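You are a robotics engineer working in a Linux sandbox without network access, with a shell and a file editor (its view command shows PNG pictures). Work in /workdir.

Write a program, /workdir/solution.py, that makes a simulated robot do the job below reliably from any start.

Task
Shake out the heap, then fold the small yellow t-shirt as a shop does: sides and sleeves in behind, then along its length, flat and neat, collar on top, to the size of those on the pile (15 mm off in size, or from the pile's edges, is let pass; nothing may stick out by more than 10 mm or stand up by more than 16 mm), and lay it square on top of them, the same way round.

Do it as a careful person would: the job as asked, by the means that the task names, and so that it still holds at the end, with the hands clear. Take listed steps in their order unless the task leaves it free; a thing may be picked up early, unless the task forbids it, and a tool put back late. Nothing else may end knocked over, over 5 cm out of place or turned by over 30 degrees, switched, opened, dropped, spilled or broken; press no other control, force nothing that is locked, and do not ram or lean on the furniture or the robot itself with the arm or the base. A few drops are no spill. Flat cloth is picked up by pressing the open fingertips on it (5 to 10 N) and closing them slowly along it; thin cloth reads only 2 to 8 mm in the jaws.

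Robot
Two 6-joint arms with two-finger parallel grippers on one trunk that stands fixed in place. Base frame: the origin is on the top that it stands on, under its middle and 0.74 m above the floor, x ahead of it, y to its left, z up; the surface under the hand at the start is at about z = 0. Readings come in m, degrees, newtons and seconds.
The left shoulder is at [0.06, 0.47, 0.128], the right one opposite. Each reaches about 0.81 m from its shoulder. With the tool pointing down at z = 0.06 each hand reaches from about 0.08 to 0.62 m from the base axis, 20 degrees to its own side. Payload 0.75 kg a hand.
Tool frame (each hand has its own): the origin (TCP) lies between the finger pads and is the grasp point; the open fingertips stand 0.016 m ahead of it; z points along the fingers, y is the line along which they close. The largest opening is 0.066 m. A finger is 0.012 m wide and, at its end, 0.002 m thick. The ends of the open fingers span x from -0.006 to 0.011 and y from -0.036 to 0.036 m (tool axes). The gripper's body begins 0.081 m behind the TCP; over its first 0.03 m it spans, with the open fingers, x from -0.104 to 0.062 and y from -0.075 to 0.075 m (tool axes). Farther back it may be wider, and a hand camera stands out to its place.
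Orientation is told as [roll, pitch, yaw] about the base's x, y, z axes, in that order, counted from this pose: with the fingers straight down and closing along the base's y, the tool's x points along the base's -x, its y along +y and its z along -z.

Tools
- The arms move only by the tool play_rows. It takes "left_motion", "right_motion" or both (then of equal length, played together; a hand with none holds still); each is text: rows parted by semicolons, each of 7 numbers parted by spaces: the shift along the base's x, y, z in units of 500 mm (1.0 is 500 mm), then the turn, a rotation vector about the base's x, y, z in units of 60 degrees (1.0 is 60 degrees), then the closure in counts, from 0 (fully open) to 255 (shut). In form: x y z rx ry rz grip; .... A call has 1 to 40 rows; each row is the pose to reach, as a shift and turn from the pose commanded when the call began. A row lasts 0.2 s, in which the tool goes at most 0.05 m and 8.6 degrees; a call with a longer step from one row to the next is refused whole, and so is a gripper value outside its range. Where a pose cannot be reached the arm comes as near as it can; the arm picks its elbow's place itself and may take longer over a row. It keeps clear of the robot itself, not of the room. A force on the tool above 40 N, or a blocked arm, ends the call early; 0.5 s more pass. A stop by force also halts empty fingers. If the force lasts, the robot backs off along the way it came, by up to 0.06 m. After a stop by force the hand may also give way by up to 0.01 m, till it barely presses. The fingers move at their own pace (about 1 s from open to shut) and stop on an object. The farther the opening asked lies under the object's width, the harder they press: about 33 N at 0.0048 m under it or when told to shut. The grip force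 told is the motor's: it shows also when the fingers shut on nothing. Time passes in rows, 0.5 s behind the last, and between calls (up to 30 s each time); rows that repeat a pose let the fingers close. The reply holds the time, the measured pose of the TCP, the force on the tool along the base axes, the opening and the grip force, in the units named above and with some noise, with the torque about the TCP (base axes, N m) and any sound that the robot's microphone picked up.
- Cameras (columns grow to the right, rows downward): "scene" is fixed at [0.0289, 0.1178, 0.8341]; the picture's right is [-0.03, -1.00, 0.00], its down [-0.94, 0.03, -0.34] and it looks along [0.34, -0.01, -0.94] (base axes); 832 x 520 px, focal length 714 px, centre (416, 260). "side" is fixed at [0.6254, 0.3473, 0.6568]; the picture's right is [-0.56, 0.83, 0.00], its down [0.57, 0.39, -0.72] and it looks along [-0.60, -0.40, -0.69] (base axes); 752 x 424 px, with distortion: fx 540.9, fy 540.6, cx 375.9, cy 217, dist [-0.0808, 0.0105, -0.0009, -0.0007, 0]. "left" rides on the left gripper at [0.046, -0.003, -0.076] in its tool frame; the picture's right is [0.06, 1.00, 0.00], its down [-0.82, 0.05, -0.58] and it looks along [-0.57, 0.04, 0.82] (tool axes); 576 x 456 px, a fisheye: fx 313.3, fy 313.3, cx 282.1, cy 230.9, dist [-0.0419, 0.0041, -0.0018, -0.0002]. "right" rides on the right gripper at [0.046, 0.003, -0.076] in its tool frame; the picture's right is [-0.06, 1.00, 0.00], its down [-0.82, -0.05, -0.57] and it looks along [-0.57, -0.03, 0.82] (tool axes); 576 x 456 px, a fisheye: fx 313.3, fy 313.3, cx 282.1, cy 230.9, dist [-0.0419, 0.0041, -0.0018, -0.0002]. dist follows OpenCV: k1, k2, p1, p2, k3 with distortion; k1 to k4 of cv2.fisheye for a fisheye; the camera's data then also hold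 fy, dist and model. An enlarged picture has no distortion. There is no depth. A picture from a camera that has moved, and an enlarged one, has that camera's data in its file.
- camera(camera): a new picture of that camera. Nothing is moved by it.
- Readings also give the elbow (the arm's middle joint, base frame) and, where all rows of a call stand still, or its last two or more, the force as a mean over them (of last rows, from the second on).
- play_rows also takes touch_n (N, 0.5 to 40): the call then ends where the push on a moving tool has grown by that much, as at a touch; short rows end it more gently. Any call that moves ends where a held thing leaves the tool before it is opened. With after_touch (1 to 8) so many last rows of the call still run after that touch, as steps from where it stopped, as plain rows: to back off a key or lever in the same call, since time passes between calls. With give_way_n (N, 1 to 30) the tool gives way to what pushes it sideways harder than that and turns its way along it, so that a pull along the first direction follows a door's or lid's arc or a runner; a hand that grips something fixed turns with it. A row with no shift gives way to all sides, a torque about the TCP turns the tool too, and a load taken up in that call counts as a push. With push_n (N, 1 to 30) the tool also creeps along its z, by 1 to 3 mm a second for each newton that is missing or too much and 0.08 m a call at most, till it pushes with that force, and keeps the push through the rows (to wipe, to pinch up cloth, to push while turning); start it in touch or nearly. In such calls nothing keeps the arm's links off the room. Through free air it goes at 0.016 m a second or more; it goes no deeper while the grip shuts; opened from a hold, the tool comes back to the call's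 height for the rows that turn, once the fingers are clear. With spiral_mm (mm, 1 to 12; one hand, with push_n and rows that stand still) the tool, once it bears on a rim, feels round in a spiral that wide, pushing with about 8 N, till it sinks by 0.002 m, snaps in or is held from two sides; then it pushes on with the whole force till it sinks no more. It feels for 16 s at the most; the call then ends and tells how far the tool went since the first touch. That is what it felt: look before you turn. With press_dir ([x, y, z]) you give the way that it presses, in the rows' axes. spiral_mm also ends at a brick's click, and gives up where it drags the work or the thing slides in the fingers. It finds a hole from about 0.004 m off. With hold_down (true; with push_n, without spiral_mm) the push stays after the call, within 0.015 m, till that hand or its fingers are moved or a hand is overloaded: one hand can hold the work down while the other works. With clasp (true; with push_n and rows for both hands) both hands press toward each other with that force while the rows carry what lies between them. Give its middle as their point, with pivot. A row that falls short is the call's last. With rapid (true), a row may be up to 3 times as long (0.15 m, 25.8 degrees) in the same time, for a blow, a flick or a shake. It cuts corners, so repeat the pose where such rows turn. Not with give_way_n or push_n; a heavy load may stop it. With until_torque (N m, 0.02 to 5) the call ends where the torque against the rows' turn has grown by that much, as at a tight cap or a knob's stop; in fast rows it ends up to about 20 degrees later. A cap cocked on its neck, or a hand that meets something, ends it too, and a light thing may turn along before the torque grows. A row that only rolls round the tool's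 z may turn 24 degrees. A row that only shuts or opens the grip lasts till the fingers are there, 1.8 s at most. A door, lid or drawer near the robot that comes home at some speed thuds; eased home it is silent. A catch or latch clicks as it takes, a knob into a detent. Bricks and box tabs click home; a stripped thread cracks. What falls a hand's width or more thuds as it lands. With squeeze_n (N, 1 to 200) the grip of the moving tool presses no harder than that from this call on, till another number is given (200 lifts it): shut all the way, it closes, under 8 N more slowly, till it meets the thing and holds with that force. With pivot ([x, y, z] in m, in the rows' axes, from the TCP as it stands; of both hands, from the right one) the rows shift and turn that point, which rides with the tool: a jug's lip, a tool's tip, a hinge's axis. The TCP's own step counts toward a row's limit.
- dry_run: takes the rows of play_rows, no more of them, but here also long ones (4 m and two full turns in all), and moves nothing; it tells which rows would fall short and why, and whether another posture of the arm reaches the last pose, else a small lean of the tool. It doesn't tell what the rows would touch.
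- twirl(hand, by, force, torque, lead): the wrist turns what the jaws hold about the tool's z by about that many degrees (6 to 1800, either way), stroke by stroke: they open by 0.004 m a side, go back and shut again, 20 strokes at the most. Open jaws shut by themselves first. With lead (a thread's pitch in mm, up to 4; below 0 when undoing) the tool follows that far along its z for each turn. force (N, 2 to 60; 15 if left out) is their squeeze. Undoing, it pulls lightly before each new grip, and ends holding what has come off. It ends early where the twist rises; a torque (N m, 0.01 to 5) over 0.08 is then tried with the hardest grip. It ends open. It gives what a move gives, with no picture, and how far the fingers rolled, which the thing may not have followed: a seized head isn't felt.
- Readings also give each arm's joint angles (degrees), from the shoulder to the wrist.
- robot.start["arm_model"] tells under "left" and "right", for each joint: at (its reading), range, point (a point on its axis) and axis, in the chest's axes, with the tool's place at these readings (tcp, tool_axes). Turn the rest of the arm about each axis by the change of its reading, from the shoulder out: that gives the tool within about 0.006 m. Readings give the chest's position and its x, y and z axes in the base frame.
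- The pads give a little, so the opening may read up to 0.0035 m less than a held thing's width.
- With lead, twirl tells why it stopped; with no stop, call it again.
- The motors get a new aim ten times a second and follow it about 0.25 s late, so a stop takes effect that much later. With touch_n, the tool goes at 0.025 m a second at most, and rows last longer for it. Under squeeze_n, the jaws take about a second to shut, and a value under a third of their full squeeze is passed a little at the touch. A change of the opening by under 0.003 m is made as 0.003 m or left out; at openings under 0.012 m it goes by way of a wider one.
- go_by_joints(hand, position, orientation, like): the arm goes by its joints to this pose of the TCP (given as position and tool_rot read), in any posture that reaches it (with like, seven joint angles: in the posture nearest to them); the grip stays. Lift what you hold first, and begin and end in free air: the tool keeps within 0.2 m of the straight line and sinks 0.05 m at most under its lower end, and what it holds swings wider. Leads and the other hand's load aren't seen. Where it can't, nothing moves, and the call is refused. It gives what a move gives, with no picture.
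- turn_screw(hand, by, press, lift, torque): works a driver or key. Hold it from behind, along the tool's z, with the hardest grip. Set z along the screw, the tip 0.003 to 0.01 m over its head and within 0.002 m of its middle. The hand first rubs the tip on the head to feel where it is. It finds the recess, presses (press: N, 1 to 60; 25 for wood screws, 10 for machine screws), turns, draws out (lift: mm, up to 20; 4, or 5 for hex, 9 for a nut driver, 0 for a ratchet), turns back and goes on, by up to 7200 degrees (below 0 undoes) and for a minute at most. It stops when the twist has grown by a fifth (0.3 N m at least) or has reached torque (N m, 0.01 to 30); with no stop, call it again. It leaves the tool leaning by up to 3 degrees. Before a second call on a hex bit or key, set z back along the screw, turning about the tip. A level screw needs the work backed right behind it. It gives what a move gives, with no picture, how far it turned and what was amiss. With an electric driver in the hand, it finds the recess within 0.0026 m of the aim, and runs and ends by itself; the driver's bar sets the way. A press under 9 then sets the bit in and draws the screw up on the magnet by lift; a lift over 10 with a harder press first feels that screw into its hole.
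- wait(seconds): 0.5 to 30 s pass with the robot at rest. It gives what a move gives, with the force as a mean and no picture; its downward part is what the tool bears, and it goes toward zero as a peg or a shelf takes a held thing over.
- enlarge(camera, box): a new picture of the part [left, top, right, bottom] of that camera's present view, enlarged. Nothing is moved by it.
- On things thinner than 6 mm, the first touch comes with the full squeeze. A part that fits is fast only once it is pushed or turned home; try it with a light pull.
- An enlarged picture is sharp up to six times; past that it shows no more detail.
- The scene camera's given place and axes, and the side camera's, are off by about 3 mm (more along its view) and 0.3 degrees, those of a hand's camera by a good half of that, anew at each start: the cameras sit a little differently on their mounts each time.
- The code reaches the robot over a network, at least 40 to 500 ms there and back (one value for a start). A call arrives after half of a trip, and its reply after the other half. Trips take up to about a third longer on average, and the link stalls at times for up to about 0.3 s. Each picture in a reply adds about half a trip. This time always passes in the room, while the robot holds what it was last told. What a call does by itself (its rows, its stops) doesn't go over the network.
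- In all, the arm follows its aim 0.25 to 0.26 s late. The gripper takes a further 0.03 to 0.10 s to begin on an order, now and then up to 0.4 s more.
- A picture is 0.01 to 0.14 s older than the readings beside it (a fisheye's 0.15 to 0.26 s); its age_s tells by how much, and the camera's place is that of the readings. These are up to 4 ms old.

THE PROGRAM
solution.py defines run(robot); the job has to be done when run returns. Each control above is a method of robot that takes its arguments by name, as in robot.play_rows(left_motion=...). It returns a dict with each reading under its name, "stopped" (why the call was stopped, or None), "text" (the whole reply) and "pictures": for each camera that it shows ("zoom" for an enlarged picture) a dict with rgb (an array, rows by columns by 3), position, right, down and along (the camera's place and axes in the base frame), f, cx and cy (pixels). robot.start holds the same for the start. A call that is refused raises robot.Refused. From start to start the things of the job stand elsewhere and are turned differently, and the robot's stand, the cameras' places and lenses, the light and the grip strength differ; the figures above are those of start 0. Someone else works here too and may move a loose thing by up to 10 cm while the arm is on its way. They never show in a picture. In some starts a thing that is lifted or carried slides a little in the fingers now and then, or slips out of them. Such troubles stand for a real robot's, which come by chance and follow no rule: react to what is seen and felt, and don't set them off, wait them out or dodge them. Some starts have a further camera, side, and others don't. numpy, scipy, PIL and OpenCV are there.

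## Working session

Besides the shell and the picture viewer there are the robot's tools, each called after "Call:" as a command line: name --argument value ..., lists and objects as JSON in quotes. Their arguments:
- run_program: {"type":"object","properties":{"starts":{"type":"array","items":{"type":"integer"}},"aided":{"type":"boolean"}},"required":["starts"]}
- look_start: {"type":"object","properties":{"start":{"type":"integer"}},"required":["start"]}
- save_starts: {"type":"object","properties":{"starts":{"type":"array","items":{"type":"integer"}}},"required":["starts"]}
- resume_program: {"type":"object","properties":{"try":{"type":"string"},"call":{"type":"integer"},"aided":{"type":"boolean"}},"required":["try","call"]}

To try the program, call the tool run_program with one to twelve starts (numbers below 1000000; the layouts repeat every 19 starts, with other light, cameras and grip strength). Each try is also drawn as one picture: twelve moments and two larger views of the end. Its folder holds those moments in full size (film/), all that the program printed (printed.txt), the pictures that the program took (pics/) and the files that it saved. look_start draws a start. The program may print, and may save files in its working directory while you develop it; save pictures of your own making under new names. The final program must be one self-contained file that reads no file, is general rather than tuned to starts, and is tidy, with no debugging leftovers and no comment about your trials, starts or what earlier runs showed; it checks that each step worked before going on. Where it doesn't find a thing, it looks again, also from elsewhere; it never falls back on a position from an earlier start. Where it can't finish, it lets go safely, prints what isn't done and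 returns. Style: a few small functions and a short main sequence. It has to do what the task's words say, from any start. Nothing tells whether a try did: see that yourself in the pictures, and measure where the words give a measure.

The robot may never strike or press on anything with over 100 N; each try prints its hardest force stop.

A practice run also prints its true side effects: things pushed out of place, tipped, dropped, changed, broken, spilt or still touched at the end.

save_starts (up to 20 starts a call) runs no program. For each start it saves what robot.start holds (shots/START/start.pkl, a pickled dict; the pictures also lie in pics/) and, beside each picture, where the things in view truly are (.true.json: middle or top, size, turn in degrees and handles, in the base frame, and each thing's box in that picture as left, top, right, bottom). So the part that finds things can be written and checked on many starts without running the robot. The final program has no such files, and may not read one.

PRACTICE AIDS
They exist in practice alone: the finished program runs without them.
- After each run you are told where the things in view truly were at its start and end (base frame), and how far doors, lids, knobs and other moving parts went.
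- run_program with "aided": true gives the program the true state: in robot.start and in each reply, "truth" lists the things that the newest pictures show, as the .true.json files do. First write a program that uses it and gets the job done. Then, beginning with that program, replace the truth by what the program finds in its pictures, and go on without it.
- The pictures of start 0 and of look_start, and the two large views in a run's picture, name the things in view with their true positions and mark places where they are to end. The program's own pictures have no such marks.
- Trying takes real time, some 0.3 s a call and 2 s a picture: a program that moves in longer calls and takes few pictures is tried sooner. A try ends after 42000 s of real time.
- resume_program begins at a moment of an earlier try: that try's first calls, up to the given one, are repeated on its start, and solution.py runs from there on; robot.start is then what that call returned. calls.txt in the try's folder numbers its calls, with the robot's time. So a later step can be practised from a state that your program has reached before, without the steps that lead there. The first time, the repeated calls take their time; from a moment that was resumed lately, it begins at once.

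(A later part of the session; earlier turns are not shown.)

```bash
cd /workdir; sed -n 1,420p dev/job.py
```

```text
CAMERAS = ('scene', 'side', 'left')
FIRST = {}                       # the fixed cameras' pictures before anything is moved


def usable(arms, cameras=CAMERAS):
    return [c for c in cameras if (not arms.holds(c) if c in HANDS else c in arms.robot.start['pictures'])]


def look(arms, camera, about=None, width=None):
    """A picture, enlarged to a width round the place if one is given; a hand goes there for it and comes back."""
    if camera in HANDS:
        back, view = arms.spot[camera], spot((max(0.24, about[0] - 0.1), np.clip(about[1], 0.05, 0.48)), 0.27, 0)
        arms.move({camera: [raised(back, 0.2), view, view]}, gap=JAWS)
    picture = arms.robot.camera(camera=camera)['pictures'][camera]
    if width:
        size = np.array(picture['rgb'].shape[1::-1])
        half = size * min(0.5, width / 2 * picture['f'] / dist(about, picture['position']) / size[0])
        uv = np.clip(project(picture, about), half, size - half)
        picture = arms.robot.enlarge(camera=camera, box=[int(v) for v in (*(uv - half), *(uv + half))])['pictures']['zoom']
    if camera in HANDS:
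        arms.move({camera: [raised(back, 0.2), back]})
    return picture


def see(arms, colour, z, cameras=CAMERAS, about=(0.38, 0.08)):
    """The patch of that colour, whose edges lie at height z; further cameras fill in what the first one misses."""
    mask, blind = np.zeros(GRID.shape[:2], bool), True
    for camera in usable(arms, cameras):
        picture = look(arms, camera, about)
        plan, first = plan_view(picture, z), plan_view(FIRST.get(camera, picture), z)
        in_view = ndimage.binary_erosion(ndimage.binary_fill_holes(plan.any(-1)), iterations=3, border_value=1)
        mask = mask | blind & in_view & colour(plan, first)
        if mask.any():
            blind, about = blind & ~in_view, GRID[mask].mean(0)
            if not (blind & ndimage.binary_dilation(mask, iterations=2)).any():
                break
    mask = largest(mask, mask)
    if not mask.any():
        raise Mishap(f'nothing {colour.__name__} is in sight')
    return Patch(mask)


def edges(patch, frame, aheads):
    """Where the patch's left and right edges lie within the frame, at places along it."""
    ahead, left = within(frame, patch.outline).T
    return np.array([[end(left[abs(ahead - a) < 0.003], initial=0) for a in aheads] for end in (np.max, np.min)])


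def bounds(patch, facing):
    """The frame and the size of the rectangle round the patch that is parallel to its middle line."""
    frame = np.array([*patch.middle, facing])
    for _ in range(2):
        along = np.linspace(-0.35, 0.3, 20) * np.ptp(within(frame, patch.outline)[:, 0])
        frame[2] += np.degrees(np.polyfit(along, edges(patch, frame, along).mean(0), 1)[0])
    seen = within(frame, patch.outline)
    return shifted(frame, *(seen.max(0) + seen.min(0)) / 2), np.ptp(seen, axis=0)


def neckline(picture, frame, z, step=0.0005):
    """How clearly a seam curves as deep below the shirt's far end as the collar's does in front; None where it can't be seen."""
    plan = plan_view(picture, z, placed(frame, np.dstack(np.mgrid[0.03:-0.12:-step, 0.09:-0.09:-step])))
    cloth = yellowness(plan, 2) > 0.25
    edge = np.argmax(largest(cloth, cloth).any(1))
    if not 10 < edge < 130 or not plan[edge - 10, 180].any() or cloth[edge + 80:edge + 160, 100:260].mean() < 0.98:
        return None
    dark = ndimage.gaussian_filter(np.log(plan[edge:edge + 170, 70:290, 1] + 10.0), (1.3, 3), order=(2, 0))
    depth, middle, radius, across = np.mgrid[0.053:0.079:step, -0.028:0.028:29j, 0.035:0.06:4j, -0.026:0.026:27j]
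    seams = ndimage.map_coordinates(dark, [(depth - across ** 2 / (2 * radius)) / step, (0.055 - middle - across) / step], order=1)
    return np.percentile(seams, 30, axis=-1).max() / np.median(abs(dark[80:]))


def collar_on_top(arms, frame, z):
    """Whether the front of the collar shows, with no cloth beyond it; the frame lies at the collar's top."""
    for camera in usable(arms):
        clearness = neckline(look(arms, camera, [*placed(frame, (-0.05, 0)), z], 0.3), frame, z)
        note('collar', camera, str(clearness)[:5])  # DBG
        if clearness is not None:
            return clearness > 3
    raise Mishap('the collar is not in sight')


def pleat(picture, shirt, frame):
    """How clearly a pleat, or an edge that leaves a lower layer uncovered, runs along the folded shirt."""
    grid = np.dstack(np.mgrid[0.055:-0.11:-0.0005, 0.11:-0.11:-0.0005])
    plan, inside = plan_view(picture, 0.052, placed(frame, grid)), -shirt.off(placed(frame, grid))
    dark = ndimage.gaussian_filter(np.log(plan[..., 1] + 10.0), (8, 1.5), order=(0, 2))
    dark = dark[ndimage.minimum_filter(plan.any(-1), 41) & (inside > 0.012) & ((inside < 0.025) | (grid[..., 0] < 0.02))]
    return dark.max() / np.median(abs(dark)) if len(dark) else 0


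# ---------------------------------------------------------------- shaking out

FLAT = np.array([0.515, 0.045, 0])         # where both hands reach both fold lines
LANE = np.array([(0.15, -0.08), (0.6, 0.22)])


def draw_out(arms, over, lane):
    """Lift the shirt with the left hand, shake it and trail it along a lane."""
    h = 'left'
    high, dip, first = spot((0.27, 0.03), 0.58, -60), spot((0.27, 0.03), 0.48, -60), spot(lane[0], 0.48, -60)
    arms.move({h: [spot(over, 0.25, -60), high]})
    arms.move({h: [dip, high, dip, high, high]}, 0.14, rapid=True)
    arms.move({h: [raised(first, 0.5), first, first, spot((0.1, 0.9) @ lane, 0.06, -60), spot(lane[1], 0.02, -60)]},
              [0.04, 0.04, 0.04, 0.028, 0.014])
    if not arms.holds(h):
        raise Mishap('the cloth slipped from the fingers')


def trail(arms, shirt, xy):
    """Draw the shirt out from one point until it lies long; gives the end still held and the loose end."""
    h = 'left'
    for tries_left in 2, 1, 0:
        inward = GRID[(dist(GRID, shirt.nearest(xy)) < 0.05) & (shirt.field < 0)].mean(0)
        pinch(arms, {h: spot(xy, 0, near_angle(heading(inward - xy) + 90, arms.azimuth(h, xy), 180))}, middle=shirt.middle)
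        draw_out(arms, (xy + shirt.middle) / 2, LANE)
        shirt = see(arms, yellow, 0.004)
        xy = shirt.tip(dist(shirt.outline, LANE[1]))
        note('rope', dist(xy, LANE[1]))  # DBG
        if dist(xy, LANE[1]) > 0.33:
            return shirt, LANE[1], xy
        let_go(arms, [h], 0.045)
        arms.move({h: [spot(LANE[1], 0.13, -60)]})
    raise Mishap('the heap stays bunched')


def spread(arms, shirt, left, right):
    """Take the shirt by two points, shake it out between the hands and lay it down away from the robot."""
    yaw = {h: 0 if arms.holds(h) else -90 * SIDE[h] for h in HANDS}
    def hold(span):
        return {h: spot((0, SIDE[h] * span / 2), 0, yaw[h]) for h in HANDS}
    start, above = np.array([*(left + right) / 2, near_angle(heading(left - right) - 90, 0)]), np.array([0.3, 0.06, 0])
    pinch(arms, {h: w for h, w in posed(hold(dist(left, right)), start).items() if not arms.holds(h)}, middle=shirt.middle)
    carry(arms, hold(min(dist(left, right), 0.415)), [((start + above) / 2, 0.2)], 0.045)
    wide = hold(min(dist(left, right) + 0.03, 0.415))
    carry(arms, wide, [(above, 0.44)], 0.045)
    carry(arms, wide, [(above, 0.38, (0.07, 0)), (above, 0.45)] * 2 + [(above, 0.44)], 0.14, rapid=True)
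    carry(arms, wide, [(above, z, (-0.15, 0)) for z in (0.4, 0.36, 0.33)] + [(above, 0.012, (0.24, 0))], [0.035] * 3 + [0.03])
    let_go(arms)
    park(arms)


def lift_hem(arms, frame, corners, z):
    """Raise the hem so that the collar falls out, and draw the shirt back to the folding place."""
    def hold(inward):
        return {h: spot(corners[h] - (0, inward * SIDE[h]), 0, 0) for h in HANDS}
    bunched = np.clip((0.249 - dist(*corners.values())) / 2, 0, 0.012)
    lifted = hold(0.016 - bunched)
    pinch(arms, posed(hold(0.004), frame), 0.038, frame[:2])
    carry(arms, lifted, [(FLAT, 0.16, (0.21, 0)), (FLAT, 0.27, (0.28, 0)), (FLAT, 0.32, (0.37, 0)), (FLAT, z, (0.36, 0))])
    carry(arms, lifted, [(FLAT, 0.2, (0.18, 0)), (FLAT, 0.05, (0.05, 0), (15, 0)), (FLAT, 0.004, (0, 0), (15, 0))], [0.04, 0.04, 0.025])
    let_go(arms, gap=0.044)
    carry(arms, hold(-bunched), [(FLAT, 0.012, (-0.004, 0), (10, 0))], 0.01)
    park(arms)


def turn_over(arms, shirt, frame):
    """Swing the shirt a quarter turn by its sleeves, and spread it again with the hands changed over."""
    hold = {h: spot((-0.088, 0.158 * SIDE[h]), 0, -45 * SIDE[h]) for h in HANDS}
    swung = np.array([0.35, 0.01, -90])
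    pinch(arms, posed(hold, frame), 0.038, shirt.middle)
    carry(arms, hold, [(frame, 0.15), (np.array([0.42, 0.08, -30]), 0.33), (swung, 0.33, (-0.05, 0)), (swung, 0.27, (-0.05, 0)),
                       (swung, 0.012, (0.088, 0))], [0.04, 0.04, 0.04, 0.03, 0.03])
    let_go(arms)
    park(arms)
    shirt = see(arms, yellow, 0.004)
    spread(arms, shirt, *(shirt.tip(-dist(shirt.outline, placed(swung, (0.05, -0.35 * SIDE[h])))) for h in HANDS))


def lies_flat(shirt, frame, match, body, square):
    across = within(frame, shirt.outline)[:, 1]
    return (match['collar'] > 0.55 and match['collar'] + match['shoulders'] > 1.3 and min(square.values()) > 0.8
            and close_to(frame, body, 0.022, 5) and min(across.max(), -across.min()) > 0.16)


def loose_end(arms, shirt, turn):
    """A point that stands out from the heap; from turn to turn it is sought on other sides."""
    side, reach = [(-150, 0.6), (-150, 0.6), (-130, 0.69), (-150, 0.6), (-60, 0.66)][turn % 5]
    far = np.maximum(0, dist(shirt.outline, arms.shoulder['left'][:2]) - reach)
    core = shirt.outline.mean(0) - 0.1 * toward(side) * (shirt.area > 0.04)
    return shirt.tip(dist(shirt.outline, core) - 3 * far, 0.013)


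def free_hem(shirt, body, square, just_spread):
    """The hem's corners within the body's frame, if they lie free toward the robot."""
    seen = within(body, shirt.outline)
    hem = {h: seen[np.argmax(seen @ [-1, SIDE[h]] - (seen[:, 0] > -0.3))] + (0.018, -0.018 * SIDE[h]) for h in HANDS}
    opened = shirt.area > 0.095 or just_spread and 0.21 < dist(*hem.values()) < 0.28
    return abs(body[2]) < 35 and shirt.area > 0.066 and min(square.values()) > (0.5 if opened else 0.72) and hem


def free_cuffs(arms, shirt, frame, match):
    """The sleeves' ends, if the collar lies free toward the robot and both are within reach."""
    cuffs = [shirt.tip(shirt.outline @ toward(frame[2] - 75 * SIDE[h])) for h in HANDS]
    return (match['collar'] + match['shoulders'] > 1.4 and abs(frame[2]) > 105 and shirt.area > 0.055
            and dist(*cuffs) > 0.31 and all(arms.radius(h, xy) < 0.65 for h, xy in zip(HANDS, cuffs)) and cuffs)


def shake_out(arms):
    """Work until the shirt lies flat, front up, in the folding place; gives its shape and frame."""
    lifts, trails, last = 0, 0, None
    for _ in range(16):
        shirt = see(arms, yellow, 0.004)
        (frame, match), (body, square) = SHIRT.fit(shirt), BODY.fit(shirt, range(-24, 25, 4))
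        note('fit', frame, list(match.values()), body, list(square.values()), shirt.area)  # DBG
        flat = lies_flat(shirt, frame, match, body, square) and close_to(frame, FLAT, 0.045, 8)
        if flat and collar_on_top(arms, frame, 0.005):
            return shirt, frame
        hem, cuffs = free_hem(shirt, body, square, last == 'cuffs'), free_cuffs(arms, shirt, frame, match)
        try:
            if flat and last != 'mishap':
                lifts, last = 0, 'cuffs'
                turn_over(arms, shirt, frame)
            elif hem and lifts < 3 and last != 'mishap':
                lifts, last = lifts + 1, 'hem'
                lift_hem(arms, body, hem, (0.32, 0.38, 0.35)[lifts - 1])
            elif cuffs and last != 'mishap':
                lifts, last = 0, 'cuffs'
                spread(arms, shirt, *cuffs)
            else:
                lifts, trails, last = 0, trails + 1, 'trail'
                spread(arms, *trail(arms, shirt, loose_end(arms, shirt, trails - 1)))
        except Mishap as trouble:
            print(f'Taking a new hold: {trouble}.')
            clear_hands(arms)
            last = None if last == 'trail' else 'mishap'
    raise Mishap('the shirt would not lie flat')


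# ---------------------------------------------------------------- folding

UPPER_HALF = 0.192                         # from the top of the collar to the fold across
STRIP = 0.147                              # the width with the sides folded in; it spreads to the pile's when folded across
TAPER = 0.015                              # the fold lines close in toward the hem, so that it hides under the shoulders
PILE_SIZE, PILE_TOP = np.array([0.199, 0.18]), 0.041


class Setting:
    """A measure that is corrected by the errors seen on the cloth, less and less with each of them."""

    def __init__(self, value):
        self.value, self.weight = value, 0.7

    def correct(self, error):
        self.weight += 1
        self.value -= error / self.weight


def haste(arms):
    """From 0, while there is time to be particular, to 1, when no new attempt is begun."""
    return np.interp(arms.reading['time_s'], (1000, 2950), (0, 1))


def pair(half, left, right, ahead=0):
    """A hold from both sides, the fingers leaning inward by so many degrees."""
    return {'left': spot((ahead, half), 0, -90, (0, -left)), 'right': spot((ahead, -half), 0, 90, (0, right))}


def pat(arms, holds, frame, z, gap):
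    """Press the creases down with the open fingertips, in each of the holds."""
    stations = [posed(holds[0], frame, z + 0.11)] + [posed(hold, frame, z + up) for hold in holds for up in (0.055, 0.018, 0, 0, 0.055)]
    arms.move({h: [station[h] for station in stations] for h in holds[0]}, 0.048, gap)


def fold_side(arms, shirt, frame, goal, s, half):
    """Lift the shirt along a fold line, so that the side and sleeve hang, and lay it down over them."""
    line = np.arange(-0.45, 0.03, 0.001)
    line = line[shirt.off(placed(frame, np.c_[line, s * (half + TAPER * line)])) < 0]
    if len(line) < 320:
        raise Mishap('the shirt has not stayed flat')
    def hold(stretch, droop=0):
        ends = (line[-1] - 0.024 + stretch, 0), (line[0] + 0.02 - stretch, droop)
        return {h: spot((a, s * (half + TAPER * a + 0.55 * low)), -low, 0) for h, (a, low) in zip(HANDS[::s], ends)}
    def station(where, z, inward, tilt=0):
        return where, z, (0, -s * inward), (0, -s * tilt)
    pinch(arms, posed(hold(0), frame), 0.036, placed(frame, (-0.2, s * half)), evenly=True)
    carry(arms, hold(0.002, 0.045), [station(frame, 0.09, 0.06), station(goal, 0.163, 0.12)], 0.03)
    carry(arms, hold(0.002, 0.045), [station(goal, 0.163, 0.153)] * 3 + [station(goal, 0.132, 0.128)], 0.025, trim=1)
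    carry(arms, hold(0.004), [station(goal, 0.05, 0.062, 15), station(goal, 0.016, 0.013, 28)], 0.02)
    let_go(arms, gap=0.02)
    carry(arms, hold(0.004), [station(goal, 0.06, -0.009, 25)], 0.018)
    park(arms)
    return see(arms, yellow, 0.008)


def fold_sides(arms, shirt, frame, half):
    """Fold both sides and sleeves in behind, at that distance from the frame's middle; gives the strip that is left."""
    goal, along = np.array([FLAT[0], -0.004, 0]), np.linspace(-0.35, -0.06, 30)
    shirt = fold_side(arms, shirt, frame, goal, -1, half)
    middle = edges(shirt, goal, along)[1] + half + TAPER * along
    slope, offset = np.polyfit(along, middle, 1)
    frame = shifted(goal, 0, offset) + (0, 0, np.degrees(slope))
    note('edge', frame, np.ptp(middle - slope * along))  # DBG
    if np.ptp(middle - slope * along) > 0.022 or not close_to(frame, goal, 0.045, 10):
        raise Mishap('the first side is not folded straight')
    return fold_side(arms, shirt, frame, frame, 1, half)


def collar_offset(shirt, strip):
    """How far to the left of the strip's middle the collar lies."""
    shifts, collar = np.mgrid[0.17:0.22:0.002, -0.05:0.05:0.002].reshape(2, -1).T, SHIRT.parts['collar']
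    points = placed(strip, collar[abs(collar[:, 1]) < 0.062] + shifts[:, None])
    return shifts[np.argmin(np.minimum(abs(shirt.off(points)), 0.006).mean(1)), 1] - 0.004


def check_strip(arms, shirt, middle, half):
    strip, size = bounds(shirt, 0)
    widths = np.ptp(edges(shirt, strip, np.linspace(0.135, -0.155, 30)), axis=0)
    wide, lopsided = widths[:17].mean() - STRIP, collar_offset(shirt, strip)
    note('strip', strip, size, widths.min(), widths[:17].mean(), widths.max()); profile(shirt, strip, (0.15, 0.08, 0, -0.08, -0.17)); note('lopsided', lopsided, middle.value * 1000, half.value * 1000)  # DBG
    if widths.min() < 0.11 or size[0] < 0.365 or size[1] > 0.19:
        raise Mishap('the sides are not folded in')
    middle.correct(-np.clip(lopsided, -0.025, 0.025))
    half.correct(wide / 2)
    if abs(wide) > 0.011 + 0.004 * haste(arms) or abs(lopsided) > 0.019 + 0.01 * haste(arms) or size[1] > 0.176:
        raise Mishap('the sides are not folded in evenly')


def crease_sides(arms, shirt):
    strip, places = bounds(shirt, 0)[0], [0.125, 0.045, -0.035, -0.11, -0.162]
    widths = np.ptp(edges(shirt, strip, places), axis=0).clip(0.12)
    pat(arms, [pair(width / 2 - 0.016, 31, 33, a) for a, width in zip(places, widths)], strip, 0.002, 0.043)
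    return strip


def sight_fingers(arms, strip):
    """Rest the fingertips on the shirt; gives how far from their readings the camera sees them."""
    hold, around, seen = pair(0.036, 47, 47), np.dstack(np.mgrid[-0.05:0.05:0.00025, -0.05:0.05:0.00025]), []
    touch_down(arms, posed(hold, strip), JAWS, True)
    picture = look(arms, 'scene', [*strip[:2], 0], 0.3)
    for h in HANDS:
        middle, rot = arms.fingertips(h)
        tips = (middle + rot.apply([(0.003, s * (JAWS / 2 + 0.001), 0) for s in (1, -1)]))[:, :2]
        tint = yellowness(plan_view(picture, 0.006, tips[np.argmin(dist(tips, picture['position'][:2]))] + around), 2)
        dark = tint < 0.62 * np.percentile(tint, 80)
        pointed = ndimage.gaussian_filter(1.0 - dark, 24) * largest(dark, dark) * (abs(around) < (0.03, 0.02)).all(-1)
        if pointed.max() > 0.71:
            seen.append(around.reshape(-1, 2)[pointed.argmax()])
        note('sighted', h, around.reshape(-1, 2)[pointed.argmax()], pointed.max()); cv2.imwrite(f'tip{arms.robot.n:03d}{h}.png', (dark * 100 + pointed * 150)[::-1, ::-1].astype('u1'))  # DBG
    carry(arms, hold, [(strip, 0.06)], 0.02)
    park(arms)
    return 0.85 * np.mean(seen or [(0, 0)], axis=0)


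def lay_down(arms, hold, frame):
    """Draw the hanging halves back over the pile's far edge, so that they land together, the hem half underneath."""
    def station(ahead, z, tilt=0):
        return frame, PILE_TOP + z, (ahead, 0), (tilt, 0)
    for stations in [(0.11, 0.23), (0.143, 0.21)], [(0.145, 0.172), (0.115, 0.16)], [(0.06, 0.138)], [(-0.006, 0.097, 5)]:
        carry(arms, hold, [station(*numbers) for numbers in stations], 0.022, trim=1)
    carry(arms, hold, [station(-0.05, 0.05, 12), station(-0.07, 0.022, 20)], 0.022, trim=0.6)


def misplaced(arms, pile):
    """How far ahead and to the left of its place the collar end lies, and its width, as seen past the hands."""
    seen = within(pile, see(arms, yellow, 0.058, CAMERAS[:2]).outline)
    ahead, left = seen[seen[:, 0] > 0.02].T
    if len(left) == 0 or not 0.13 < np.ptp(left) < 0.23:
        return 0, 0, PILE_SIZE[1]
    note('misplaced', ahead.max(), left.min(), left.max())  # DBG
    return 0.75 * (ahead.max() - 0.105), (left.max() + left.min()) / 2 + 0.002, np.ptp(left)


def fold_onto(arms, shirt, pile, sighted):
    """Hang the strip from its middle and lay it on the pile, again and again till it lies square."""
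    def hold(half):
        return {h: w + spot((0.002 * SIDE[h], 0) - sighted, 0, 0) for h, w in pair(half, 36, 47).items()}
    strip, size = bounds(shirt, 0)
    note('strip1', strip, size); profile(shirt, strip, np.array([0.35, 0.15, -0.1, -0.35]) * size[0])  # DBG
    if size[0] < 0.365 or size[1] > 0.195 or abs(strip[2]) > 20:
        raise Mishap('the folded sides have come undone')
    crease = shifted(strip, size[0] / 2 - UPPER_HALF, edges(shirt, strip, (-0.035, 0, 0.035)).mean())
    pinch(arms, posed(hold(0.019), crease), 0.056, evenly=True)
    held = {h: raised(w, arms.fingertips(h)[0][2] - 0.007) for h, w in hold(0.018).items()}
    carry(arms, hold(0.017), [(crease, 0.06), (crease, 0.285)], 0.03)
    mend = np.array([0.006, 0.002, 0])
    for lays_left in 3, 2, 1, 0:
        aim = shifted(shifted(pile, mend[0] - 0.08, mend[1]) + (0, 0, mend[2]), 0.08, 0)
        lay_down(arms, held, aim)
        ahead, left, width = misplaced(arms, pile)
        if not lays_left or width > 0.196 or width > 0.167 and max(abs(ahead), abs(left)) < 0.0045:
            break
        carry(arms, held, [(aim, PILE_TOP + 0.06, (-0.04, 0), (12, 0)), (aim, PILE_TOP + 0.19, (0.07, 0))], 0.025, trim=1)
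        mend = np.clip(mend - (ahead, 0.2 * left, 290 * left), (-0.01, -0.012, -7), (0.02, 0.016, 7))
    let_go(arms, gap=0.024)
    carry(arms, hold(0.035), [(aim, PILE_TOP + 0.07, (-0.095, 0), (15, 0))], 0.015, trim=1)
    carry(arms, pair(0.12, 0, 0), [(aim, PILE_TOP + 0.14, (-0.07, 0))])
    park(arms)


def flatten(arms, pile):
    places = [(a, b) for a in (-0.053, 0.038) for b in (0, -0.03, 0.03, 0.059, -0.059)] + [(0.015, 0)]
    pat(arms, [{'left': spot(place, 0, -90)} for place in places], pile, PILE_TOP + 0.008, 0.048)
    park(arms, ['left'])


def check_fold(arms, shirt, pile, half):
    """Measure the folded shirt against the pile under it."""
    frame, size = bounds(shirt, pile[2])
    seen, across = within(pile, shirt.outline), within(frame, shirt.outline)[:, 1]
    overhang = np.array([seen.max(0), -seen.min(0)]) - PILE_SIZE / 2
    flare = abs(np.median(edges(shirt, frame, np.linspace(-0.075, 0.06, 28)), axis=1) - (across.max(), across.min()))
    print(f'Folded to {size[0] * 1000:.0f} x {size[1] * 1000:.0f} mm, up to {abs(overhang).max() * 1000:.0f} mm off the edges of the pile.')
    note('check', size - PILE_SIZE, overhang, flare, frame[2] - pile[2])  # DBG
    half.correct(np.clip(size[1] - PILE_SIZE[1] - 0.002, -0.025, 0.025) / 4)
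    if max(*abs(size - PILE_SIZE), *flare, abs(overhang + 0.001).max()) > 0.0115 + 0.003 * haste(arms) or abs(frame[2] - pile[2]) > 7:
        raise Mishap('the folded shirt does not match the pile')
    if pleat(look(arms, 'scene', [*pile[:2], 0.05], 0.42), shirt, frame) > 15:
        raise Mishap('the folded shirt does not lie smooth')
    if not collar_on_top(arms, shifted(pile, PILE_SIZE[0] / 2, 0), 0.055):
        raise Mishap('the collar does not lie neatly on top')


def take_off(arms, pile):
    """Take a badly laid shirt away from the pile and put it down beside it."""
    for _ in range(4):
        shirt = see(arms, yellow, 0.03)
        if shirt.off(pile[None, :2])[0] > 0.085:
            return
        xy, z = placed(pile, (0.045, -0.045)), PILE_TOP + 0.004
```

```bash
cd /workdir; sed -n 420,570p dev/job.py; cat dev/dbg.py dev/v10.py
```

```text
        xy, z = placed(pile, (0.045, -0.045)), PILE_TOP + 0.004
        if shirt.off(xy[None])[0] > -0.01:
            xy = shirt.tip(dist(shirt.outline, pile[:2]))
            z = z * (abs(within(pile, xy)) < PILE_SIZE / 2 + 0.02).all()
        with suppress(Mishap):
            pinch(arms, {'left': spot(xy, z, -60)}, middle=shirt.middle)
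            draw_out(arms, xy, np.array([(0.15, -0.07), (0.5, -0.04)]))
        clear_hands(arms)


# ---------------------------------------------------------------- the pile

class Pile:
    """The folded shirts: the frame in which they lie, and the one in which they belong. The left hand moves them."""

    def __init__(self, arms):
        self.arms, self.home = arms, None
        self.frame = np.array([*arms.shoulder['left'][:2] + (0.3, -0.05), 0])          # where the search begins

    def away(self):
        return self.home is not None and not close_to(self.frame, self.home, 0.036, 22)

    def find(self, colour):
        """Fit the outline of the top shirt, seen with the fixed cameras or else with the left hand's."""
        h, arms, about, facing = 'left', self.arms, self.frame, round(self.frame[2])
        aside = spot((0.11, 0.18), 0.1, -70) if about[1] > 0.26 else PARK[h]
        arms.move({h: [raised(arms.spot[h], 0.17), raised(aside, 0.17), aside, aside]}, gap=JAWS)
        for cameras in CAMERAS, [h], [h]:
            with suppress(Mishap):
                patch = see(arms, colour, 0.03 if colour is green else 0.05, cameras, about)
                about, (frame, match) = patch.middle, FOLDED.fit(patch, range(facing - 56, facing + 57, 4))
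                note('pile', cameras[0], frame, list(match.values()), patch.area)  # DBG
                if patch.area > 0.025 and np.mean(list(match.values())) > (0.7 if colour is green else 0.5):
                    self.frame, self.home = frame, frame if self.home is None else self.home
                    return
        raise Mishap('the pile is not to be found')

    def slide(self, goal, colour=green):
        """Slide the pile by pressing lightly on its top."""
        h, arms = 'left', self.arms
        self.find(colour)
        for slack in 0.02, 0.03, 0.036, 0.036:
            on, turn = spot(self.frame, PILE_TOP + (0.003 if colour is green else 0.012), -40), goal[2] - self.frame[2]
            arms.move({h: [raised(arms.spot[h], 0.15), raised(on, 0.13), raised(on, on[2] + 0.02), on]}, [0.048, 0.048, 0.045, 0.01], JAWS)
            self.frame = goal
            with suppress(Mishap):
                arms.move({h: [on] * 6 + [spot(goal, on[2], on[3] + turn)] * 2}, 0.014, push_n=11)
            park(arms, [h])
            self.find(colour)
            if close_to(self.frame, goal, slack, 12):
                return
        raise Mishap('the pile would not slide')

    def push(self, goal, way):
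        """Push the pile along an arc by its lowest shirt; way is the side pushed toward, in degrees from the collar."""
        def behind(frame, back):
            facing = frame[2] + way
            return spot(frame[:2] - back * toward(facing), 0.012, frame[2] - way, 32 * toward(facing))
        h, arms, now, half = 'left', self.arms, self.frame, 0.085 if way else 0.094
        bend = (now + goal) / 2
        bend[:2] = now[:2] + dist(now[:2], goal[:2]) / 2 * toward(now[2] + way)
        arc = [behind((1 - t) ** 2 * now + 2 * t * (1 - t) * bend + t * t * goal, half) for t in np.linspace(0, 1, 5)]
        start, off = behind(now, half + 0.035), raised(behind(goal, half + 0.035), 0.025)
        try:
            arms.move({h: [raised(arms.spot[h], 0.17), raised(start, 0.17), raised(start, 0.04), start]}, [0.048] * 3 + [0.015], JAWS)
            arms.move({h: arc + [arc[-1], off, raised(off, 0.17)]}, [0.012] + [0.018] * 6 + [0.045])
        except Mishap:
            arms.move({h: [arms.spot[h] + spot(-0.03 * toward(now[2] + way), 0.015, 0)]}, 0.015)
        self.frame = goal
        self.find(yellow)

    def push_home(self):
        """Push the pile back to its place from the side, which leaves the top shirt untouched."""
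        if not self.away():
            return
        home, stalls = self.home, 0
        for _ in range(8):
            now = self.frame
            turn = np.clip(2 * heading(home - now) - 180 - now[2], home[2] - 8, home[2] + 8) - now[2]
            ahead, left = within(now + (0, 0, turn / 2), home[:2])
            note('return', now, home, turn, ahead, left)  # DBG
            if dist(now[:2], home[:2]) < 0.025 or max(ahead, left) < 0.02 or stalls > 1:
                break
            if now[1] < 0.22:
                self.push(np.array([now[0] + 0.01, 0.265, now[2] + 8]), 90)
            elif ahead > min(0.03, left):
                self.push(shifted(now, ahead, 0), 0)
            else:
                self.push(np.array([*home[:2], now[2] + np.clip(turn - 5, -220 * left, 220 * left)]), 90)
            stalls += close_to(self.frame, now, 0.008, 5)
        if self.away():
            self.slide(home, yellow)


# ---------------------------------------------------------------- the job

def begin(arms, pile):
    """Bring the hands out of the cameras' way, and clear the folding place of an earlier attempt."""
    if FIRST:
        clear_hands(arms)
    else:
        for h in HANDS:
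            arms.jump(h, PARK[h])
        FIRST.update({camera: look(arms, camera) for camera in usable(arms, CAMERAS[:2])})
    if pile.away():
        take_off(arms, pile.frame)
        pile.slide(pile.home)
        park(arms, ['left'])


def fold_shirt(arms, pile, middle, half):
    """From a heap to a folded shirt on the pile, which is drawn within reach of both hands for that."""
    begin(arms, pile)
    shirt, frame = shake_out(arms)
    shirt = fold_sides(arms, shirt, shifted(frame, 0, middle.value), half.value)
    check_strip(arms, shirt, middle, half)
    strip = crease_sides(arms, shirt)
    sighted = sight_fingers(arms, strip)
    pile.slide(np.array([0.29, strip[1] + 0.186, -15]))
    fold_onto(arms, see(arms, yellow, 0.008), pile.frame, sighted)
    flatten(arms, pile.frame)
    check_fold(arms, see(arms, yellow, 0.052), pile.frame, half)


def fold_till_neat(arms, pile):
    middle, half = Setting(-0.001), Setting(0.076)         # the middle between the fold lines, and their distance from it
    for tries_left in reversed(range(20)):
        try:
            return fold_shirt(arms, pile, middle, half)
        except Mishap as trouble:
            if not tries_left or haste(arms) == 1:
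                clear_hands(arms)
                raise
            print(f'Beginning again: {trouble}.')


def run(robot):
    arms = Arms(robot)
    robot.arms = arms  # DBG
    pile = Pile(arms)
    for name, step in [('folding the shirt neatly onto the pile', lambda: fold_till_neat(arms, pile)),
                       ('leaving the pile in its place', pile.push_home), ('clearing the hands', lambda: clear_hands(arms))]:
        try:
            step()
            print(f'Done: {name}.')
        except (Mishap, robot.Refused) as trouble:
            print(f'Not done: {name} ({trouble}).')

# ================================================================ DEBUG
import builtins, os, time, traceback
T0 = time.time()
try: START = int(os.getcwd().split('start')[-1].split('_')[0])
except ValueError: START = int(os.environ.get('START', 0))
def print(*a):
    with open('log.txt', 'a') as f: builtins.print(*a, file=f)
def note(*a):
    print('  ', *[x if isinstance(x, str) else str(np.round(x, 3).tolist()).replace(', ', ',') for x in a])
TRUTH = {}
class Spy:
    def __init__(s, robot):
        s.r, s.start, s.Refused, s.arms, s.n, s.shots, s.last = robot, robot.start, robot.Refused, None, 0, 0, None
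        s.note(s.start)
        if 'arm_model' not in s.start or 'left_position' not in s.start:
            s.start = dict(robot.wait(seconds=0.5), arm_model={h: {'point': [0, [0.06, 0.47 * SIDE[h], 0]]} for h in HANDS})
            s.start['pictures'] = {c: robot.camera(camera=c)['pictures'][c] for c in ('scene', 'side')}
    def note(s, r):
        for t in r.get('truth') or []:
            if 'yellow t-shirt' in t['name']: TRUTH['shirt'] = t
            if 'folded green' in t['name']: TRUTH['pile'] = t
            if 'folded orange' in t['name']: TRUTH['under'] = t
    def __getattr__(s, name):
        def call(**k):
            r = s.last = getattr(s.r, name)(**k); s.n += 1; s.note(r)
            if name in ('play_rows', 'go_by_joints'):
                tag = '/'.join(f.name for f in traceback.extract_stack()[-6:-1] if f.name not in ('call', 'play', 'move', 'run', 'main', 'carry', '<module>', '_run_code'))
                hs = [h for h in HANDS if h + '_motion' in k or k.get('hand') == h]
                extra = [l for l in r['text'].split('\n') if not l.startswith(('left_', 'right_', 'chest', 'time_s', 'stops so far', 'hardest press')) and 'joints allow' not in l]
                print(f"#{s.n} {r['time_s']:.1f}s/{time.time()-T0:.0f} {tag}", *[f"| {h[0]} {np.round(s.arms.spot[h][:3] * 1000).astype(int).tolist()} e{np.round(1000 * (r[h + '_position'] - s.arms.pose[h][0])).astype(int).tolist()} F{np.round(r[h + '_ft_force']).astype(int).tolist()} w{r[h + '_grip_width'] * 1000:.1f}".replace(', ', ',') for h in hs], *(['!!'] if any(extra) else []), *extra)
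            return r
        return call
_see, _look, PICS = see, look, []
def look(arms, camera, about=None, width=None):
    p = _look(arms, camera, about, width); PICS.append((camera, p)); return p
def see(arms, colour, z, cameras=CAMERAS, about=(0.38, 0.08)):
    if arms.reading['time_s'] > CAP and traceback.extract_stack()[-2].name == 'shake_out': raise TimeoutError
    try:
        P = None; PICS.clear()
        P = _see(arms, colour, z, cameras, about)
        return P
    finally:
        s = arms.robot; im = 0; t = TRUTH.get('shirt')
        for c, p in PICS[::-1]:
            v = plan_view(p, z)[:, :, ::-1]; im = np.where(v.any(-1, keepdims=True), v, im).astype('u1')
        im = np.ascontiguousarray(im)
        if t and colour is yellow:
            note('truth', t['own_corners'], 'neck', t['neck'], 'open', t['lies_open'], 'top', t['top_z'])
            for p, col in zip(t['own_corners'] + [t['neck']], [(0, 0, 255), (255, 0, 255), (255, 0, 0), (255, 255, 0), (0, 255, 0)]):
                cv2.circle(im, tuple(int(v) for v in to_map(p[:2])), 7, col, 2)
        if z > 0.02 and 'pile' in TRUTH:
            p = np.array([*TRUTH['pile']['centre'][:2], TRUTH['pile']['yaw'] + 90])
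            note('truepile', p, 'under', within(p, TRUTH['under']['centre'][:2]) if 'under' in TRUTH else '', *(['BOX', within(p, np.array(t['corners'])[:, :2]), 'top', t['top_z']] if colour is yellow and t else []))
        if P is not None:
            for p in P.outline[::12]: cv2.circle(im, tuple(int(v) for v in to_map(p)), 1, (255, 255, 255), -1)
            np.save(f'out{s.shots:02d}.npy', P.outline.astype('f4'))
        x0 = 0 if P is not None and P.middle[1] > 0.27 else 260
        im = im[30:630, x0:x0 + 620].copy(); cv2.putText(im, f'{s.n} ' + traceback.extract_stack()[-2].name, (5, 590), 0, 1.3, (0, 0, 255), 3)
        print(f'   top{s.shots:02d} (call {s.n})', *[c for c, p in PICS])
        cv2.imwrite(f'top{s.shots:02d}.jpg', im); s.shots += 1
def snap(arms, *cams):
    for c in cams:
        try:
            if c == 'side':
                p = np.mean([arms.spot[h][:3] for h in HANDS if arms.gap[h] == 0] or [[0.31, 0.2, 0.1]], 0) * [1, 1, 0.55]
                if 'side' not in TRUTH: TRUTH['side'] = arms.robot.camera(camera=c)['pictures'][c]
                size = np.array(TRUTH['side']['rgb'].shape[1::-1])
                uv = np.clip(project(TRUTH['side'], p), [150, 94], size - [150, 94])
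                r = arms.robot.enlarge(camera=c, box=[int(v) for v in (*(uv - [150, 94]), *(uv + [150, 94]))])['pictures']['zoom']
            else:
                r = arms.robot.camera(camera=c)['pictures'][c]
            cv2.imwrite(f'snap{arms.robot.n:03d}.jpg', r['rgb'][:, :, ::-1])
        except (arms.robot.Refused, KeyError): pass
import pickle
def touch_pictures(arms, spots):
    return
    if dist(spots['left'][:2], spots['right'][:2]) > 0.1: return
    mid = (spots['left'][:2] + spots['right'][:2]) / 2
    out = {'reading': {k: v for k, v in arms.reading.items() if k not in ('pictures', 'truth')}, 'spots': spots}
    for c in usable(arms, CAMERAS[:2]): out[c] = _look(arms, c, mid, 0.3)
    for h in HANDS: out[h] = arms.robot.camera(camera=h)['pictures'][h]
    for c in ('scene', 'side', *HANDS):
        out[c] = dict(out[c]); cv2.imwrite(f'touch{arms.robot.n:03d}_{c}.jpg', out[c].pop('rgb')[:, :, ::-1], [cv2.IMWRITE_JPEG_QUALITY, 97])
    pickle.dump(out, open(f'touch{arms.robot.n:03d}.pkl', 'wb'))
def true_face_up(frame):
    c = np.array(TRUTH['shirt']['own_corners'])[:, :2]
    return within(frame, c[3])[1] > within(frame, c[2])[1]
def profile(patch, frame, aheads):
    q = within(frame, patch.outline); t = TRUTH.get('shirt')
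    edges = [[f(q[abs(q[:, 0] - a) < 0.004, 1], initial=0) for f in (np.max, np.min)] for a in aheads]
    note('profile', edges, *(['neck', within(frame, t['neck'][:2]), 'own', within(frame, np.array(t['own_corners'])[:, :2])] if t else []))
def zooms(arms, pile):
    for c in usable(arms, CAMERAS[:2]):
        p = _look(arms, c, [*pile[:2], 0.05], 0.42)
        cv2.imwrite(f'pack_{c}{arms.robot.n:03d}.jpg', p['rgb'][:, :, ::-1])
_collar = collar_on_top
def collar_on_top(arms, frame, z):
    r = _collar(arms, frame, z)
    if z < 0.02: note('FACE', str('shirt' in TRUTH and true_face_up(frame)), frame, 'said', str(r))
    return r
_check_fold, CHECKS = check_fold, []
def check_fold(arms, packet, pile, half):
    q = within(pile, packet.outline); CHECKS.append(1)
    note('packet', *bounds(packet, 0), q.min(0), q.max(0), pile); profile(packet, pile, (0.06, 0, -0.07))
    zooms(SPY[0].arms, pile)
    late = SPY[0].arms.reading['time_s'] > LIMIT
    try: _check_fold(arms, packet, pile, half)
    except Mishap as e:
        note('CHECK FAILED', str(e))
        if not late: raise
    if FORCE and len(CHECKS) == 1 and not late: raise Mishap('forced')
_pleat = pleat
def pleat(*a):
    v = _pleat(*a); note('pleat', v); return v
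_run, SPY = run, []
def run(robot):
    SPY.append(Spy(robot)); note('VARIANT', VARIANT)
    try: _run(SPY[0])
    except TimeoutError: return note('CAPPED')
    except Exception: print(traceback.format_exc()); raise
    if 'pile' in TRUTH:
        arms = SPY[0].arms; arms.move({'left': [spot((0.11, 0.18), 0.17, -70), spot((0.11, 0.18), 0.1, -70)]})
        packet = see(arms, yellow, 0.052); pile = np.array([*TRUTH['pile']['centre'][:2], TRUTH['pile']['yaw'] + 90]); q = within(pile, packet.outline)
        note('final', *bounds(packet, pile[2]), q.min(0), q.max(0), pile); profile(packet, pile, (0.06, 0, -0.07)); zooms(arms, pile)

LIMIT, CAP, ALL_FACES, FORCE = 760, 1000, False, False
VARIANT = [0]
```

View /workdir/dev/m.png

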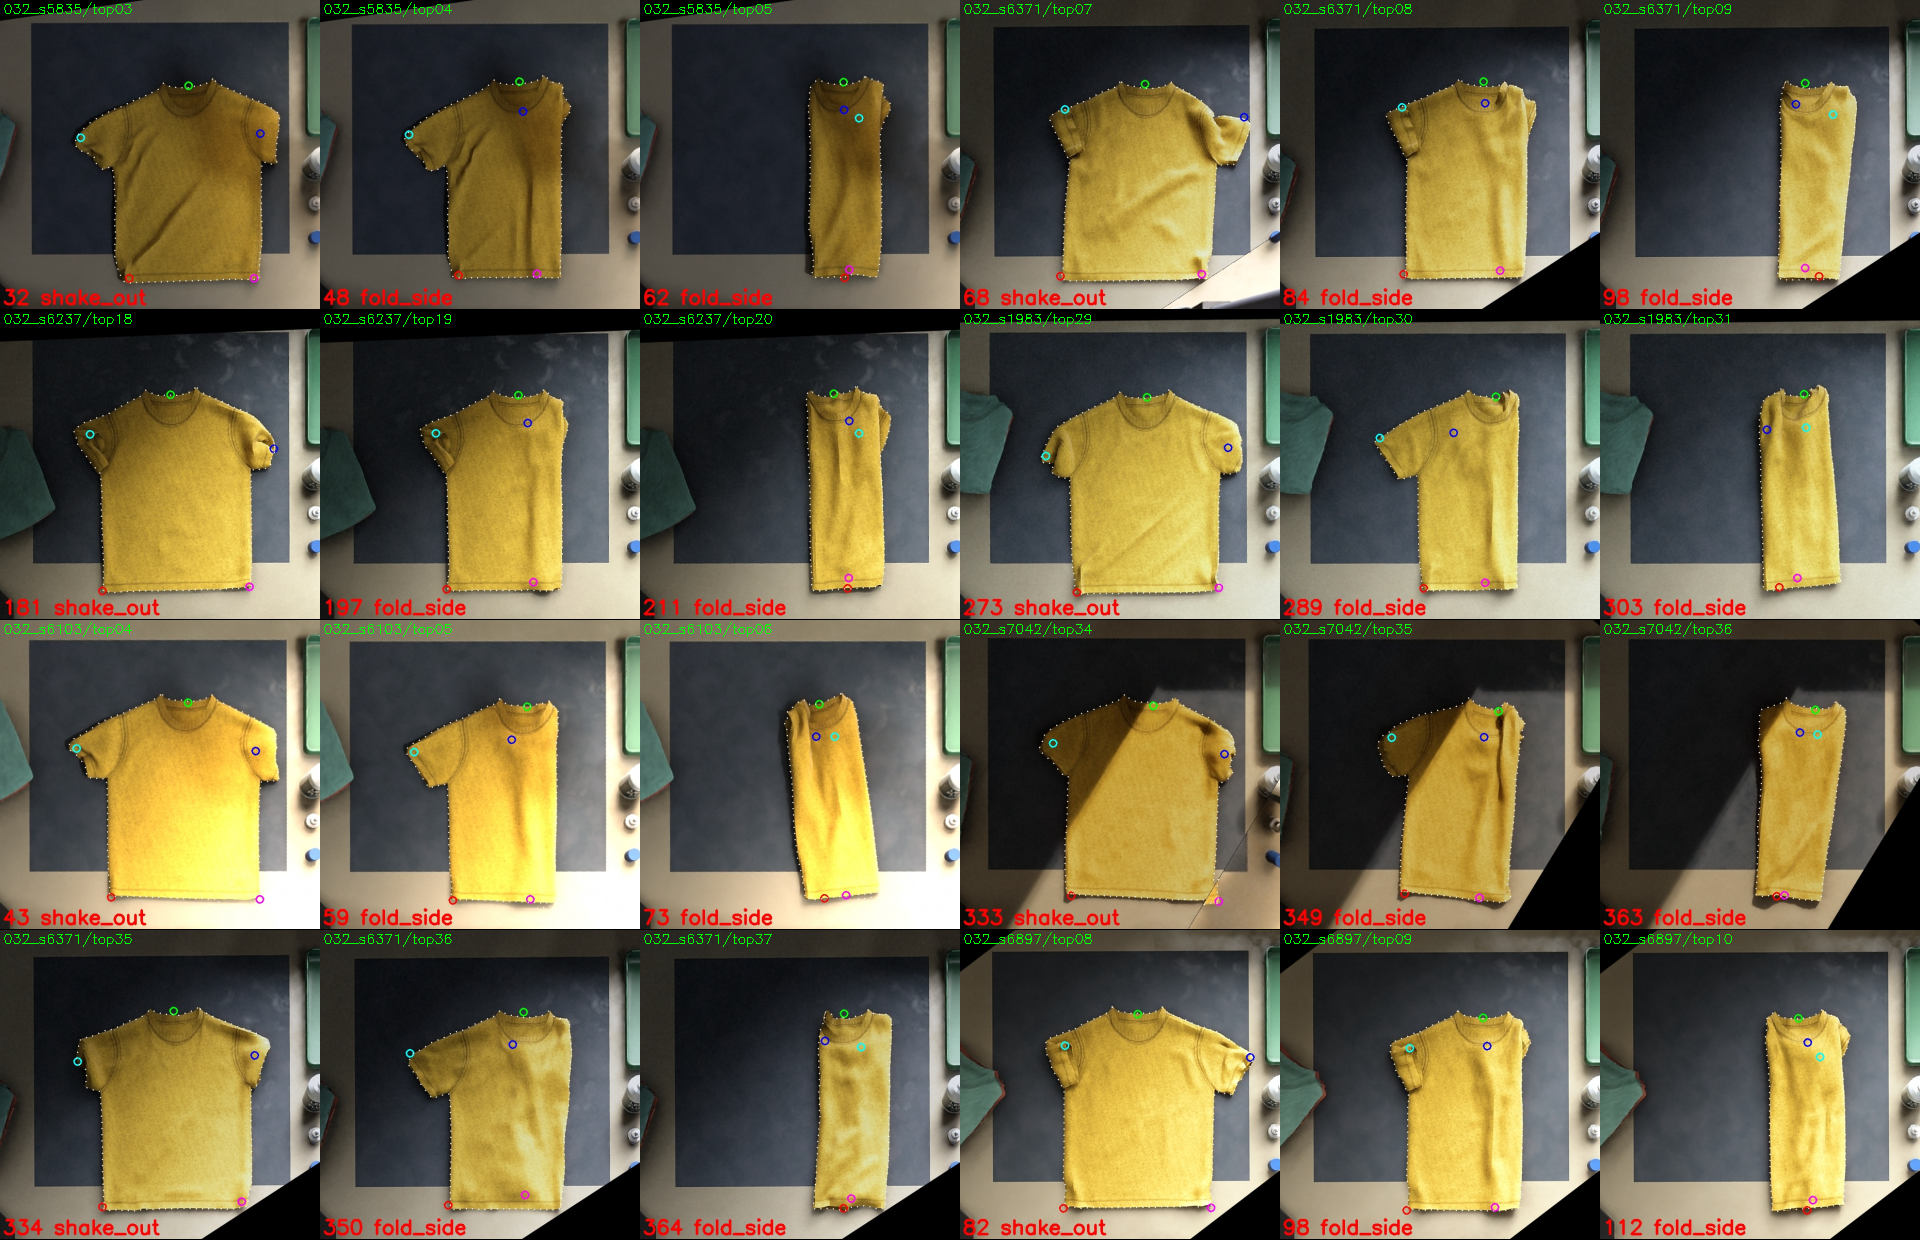

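```bash
cd /workdir; cat dev/q41.py dev/q45.py dev/q46.py; cat dev/q39.py dev/q44.py; ls runs | sed 's/_.*//' | uniq -c | tail -15 | tr '\n' ' '; df -h . | tail -1
```

```text
from q28 import *
for run in sys.argv[1:]:
  A=[]
  for d in sorted(glob.glob(f'runs/{run}_start*'),key=num):
    L=open(d+'/log.txt').read().split('\n'); g=[]
    for i,l in enumerate(L):
        if l.startswith('   truth'): own,neck=arrs(l)[:2]
        if l.startswith('   top'): f=d+f'/out{l.split()[0][3:]}.npy'
        if 'fold_side/pinch/shut' in l: g+=re.findall(r' w([\d.]+)',l)
        def meas():
            P=patch(np.load(f)); fr=arrs(l)[0]; o=within(fr,own[:,:2]); n=within(fr,neck[:2]); e=S.edges(P,fr,[n[0]-.04,n[0]-.185,n[0]-.345])
            return o,n,e
        if l.startswith('   edge'):
            o,n,e=meas(); a=[n[1]-e[1,0],o[1,1]-e[1,2],e[0,2]-e[1,2]]
        if l.startswith('   strip '):
            o,n,e=meas(); v=[a[0],n[1]-e[1,0],e[0,0]-n[1],a[1],o[1,1]-e[1,2],e[0,2]-o[0,1],a[2],*np.ptp(e,axis=0)]; A.append(v)
            if run==sys.argv[-1]: print(run,num(d),'neckR1,R2,L',r(v[:3]),'flapR1,R2,L',r(v[3:6]),'hemw1',r(v[6]),'w',r(v[7:]),*g)
            g=[]
  print(run,'mean',r(np.mean(A,0)),'sd',r(np.std(A,0)))
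from q28 import *
import pickle
R=[]
for run in sys.argv[1:]:
  for d in sorted(glob.glob(f'runs/{run}_start*'),key=num):
    L=open(d+'/log.txt').read().split('\n'); lays=0; k=0
    for i,l in enumerate(L):
        if l.startswith('   truth'): own,neck=arrs(l)[:2]; top=float(l.split()[-1])
        if l.startswith('   top'): f=d+f'/out{l.split()[0][3:]}.npy'
        if l.startswith('   FACE'): flat=within(arrs(l)[0],np.vstack([own,neck])[:,:2])
        if 'fold_onto/pinch/shut' in l:
            gg=[float(x) for x in re.findall(r' w([\d.]+)',l)]
            if len(gg)==2: g=gg
        if l.startswith('   misplaced'): lays+=1
        if l.startswith('   strip1'):
            P=patch(np.load(f)); st,size=S.bounds(P,0); a=dict(flat=flat,n0=within(st,neck[:2]),o0=within(st,own[:,:2]),z0=own[:,2],e0=S.edges(P,st,[.15,.1,.05,0,-.16]),top0=top); lays=0
        if l.startswith('   packet '):
            P=patch(np.load(f)); pile=arrs(l)[-1]; fr,size=S.bounds(P,pile[2]); k+=1
            R.append(dict(a,run=run,s=num(d),k=k,g=g,lays=lays,n1=within(fr,neck[:2]),o1=within(fr,own[:,:2]),e1=S.edges(P,fr,[.055,.03,0,-.07]),size=size))
pickle.dump(R,open('/tmp/sides.pkl','wb'))
import pickle,numpy as np
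R=pickle.load(open('/tmp/sides.pkl','rb')); rows=[]; runs=[]
names='d1 d0 reach0 reach1 tipA0 tipA1 flatspan mid0 grip lays side k W'.split()
for x in R:
    for j,s in enumerate((1,-1)):
        d0=s*(x['e0'][j,0]-x['n0'][1]); d1=max(s*(x['e1'][j,:2]-x['n1'][1]))
        rows.append([d1*1e3,d0*1e3,1e3*s*(x['e0'][j,1]-x['o0'][3-j,1]),1e3*s*(x['e1'][j,1]-x['o1'][3-j,1]),1e3*(x['o0'][3-j,0]-x['n0'][0]),1e3*(x['o1'][3-j,0]-x['n1'][0]),1e3*s*(x['flat'][3-j,1]-x['flat'][4,1]),1e3*np.ptp(x['e0'][:,3]),x['g'][j],x['lays'],s,x['k'],1e3*x['size'][1]]); runs.append(x['run'])
A=np.array(rows); runs=np.array(runs); np.set_printoptions(suppress=True,linewidth=200,precision=1)
print(names)
for r in sorted(set(runs)): print(r,(runs==r).sum()//2,A[runs==r].mean(0),A[runs==r].std(0)[[0,1,2,3,-1]])
for s in 1,-1: print(s,A[A[:,10]==s].mean(0))
print('corr d1',np.corrcoef(A.T)[0].round(2).tolist()); print('corr d1-d0',np.corrcoef(A[:,0]-A[:,1],A.T)[0,1:].round(2).tolist())
for cols in [1],[1,2],[1,2,4,6,7,8,9,10,11]:
    X=np.c_[A[:,cols]-A[:,cols].mean(0),np.ones(len(A))]; b=np.linalg.lstsq(X,A[:,0],rcond=None)[0]; res=A[:,0]-X@b; se=np.sqrt(np.diag(np.linalg.inv(X.T@X)))*res.std()
    print([(names[c],round(v,2).item(),round(v/e,1).item()) for c,v,e in zip(cols,b,se)],res.std().round(1))
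for lo in range(45,115,10):
    m=(A[:,1]>=lo)&(A[:,1]<lo+10); print(lo,m.sum(),np.sort(A[m,0]).round().astype(int))
from q30 import *
import pickle,os
R=[]
for run,s,pile,P,pics,own,neck,top in packets(sys.argv[1:]):
    fr,size=S.bounds(P,pile[2])
    c=S.neckline(pics[0],S.shifted(pile,.0995,0),.055)
    R.append((top,run,s,size,c,pile,P.outline,pics,own,neck))
pickle.dump(R,open('/tmp/packets.pkl','wb'))
for x in sorted(R,key=lambda x:x[0]): print(x[0],x[1],x[2],r(x[3]),str(x[4])[:4],end=' | ')
from q30 import *
import pickle
R=pickle.load(open('/tmp/packets.pkl','rb')); ims=[]
for top,run,s,size,c,pile,out,pics,own,neck in R:
    P=patch(out); fr,size=S.bounds(P,pile[2]); q=within(fr,P.outline)

    e=S.edges(P,fr,np.linspace(-.075,.06,28)); so=max(q[:,1].max()-np.median(e[0]),np.median(e[1])-q[:,1].min())
    g=np.dstack(np.mgrid[.12:-.12:-.0005,.12:-.12:-.0005]); G=placed(fr,g)
    plan=S.plan_view(pics[0],.052,G); lg=np.log(plan[...,1]+10.)
    d=ndimage.gaussian_filter(lg,(8,1.5),order=(0,2)); depth=-P.off(G)
    d/=np.median(abs(d[depth>.012])); zone=(depth>.012)&(g[...,0]<.02+.035*(depth<.025))
    v=(d*zone).max()
    im=(plan[:,:,::-1]*(170/np.median(plan[200:300,150:250,0]))).clip(0,255).astype('u1').copy(); im[(d*zone)>9]=(0,0,255)
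    for k,t in enumerate([f'{run} {s}',f'{size[0]*1000:.0f}x{size[1]*1000:.0f}/{np.median(np.ptp(e,axis=0))*1000:.0f}',f'so{so*1000:.0f} l{v:.0f} c{c or 0:.0f} t{top*1000:.0f}']): cv2.putText(im,t,(70,300+45*k),0,1.2,(255,0,0),2)
    ims.append(im)
mont(ims,'dev/m.png',8,245,245)
     12 017      12 018      12 020      12 021       8 022       3 023      12 024      12 025      12 026      12 027      12 028      12 029      12 030      12 031      12 032 /dev/vda        252G  6.2G   75G   8% /
```

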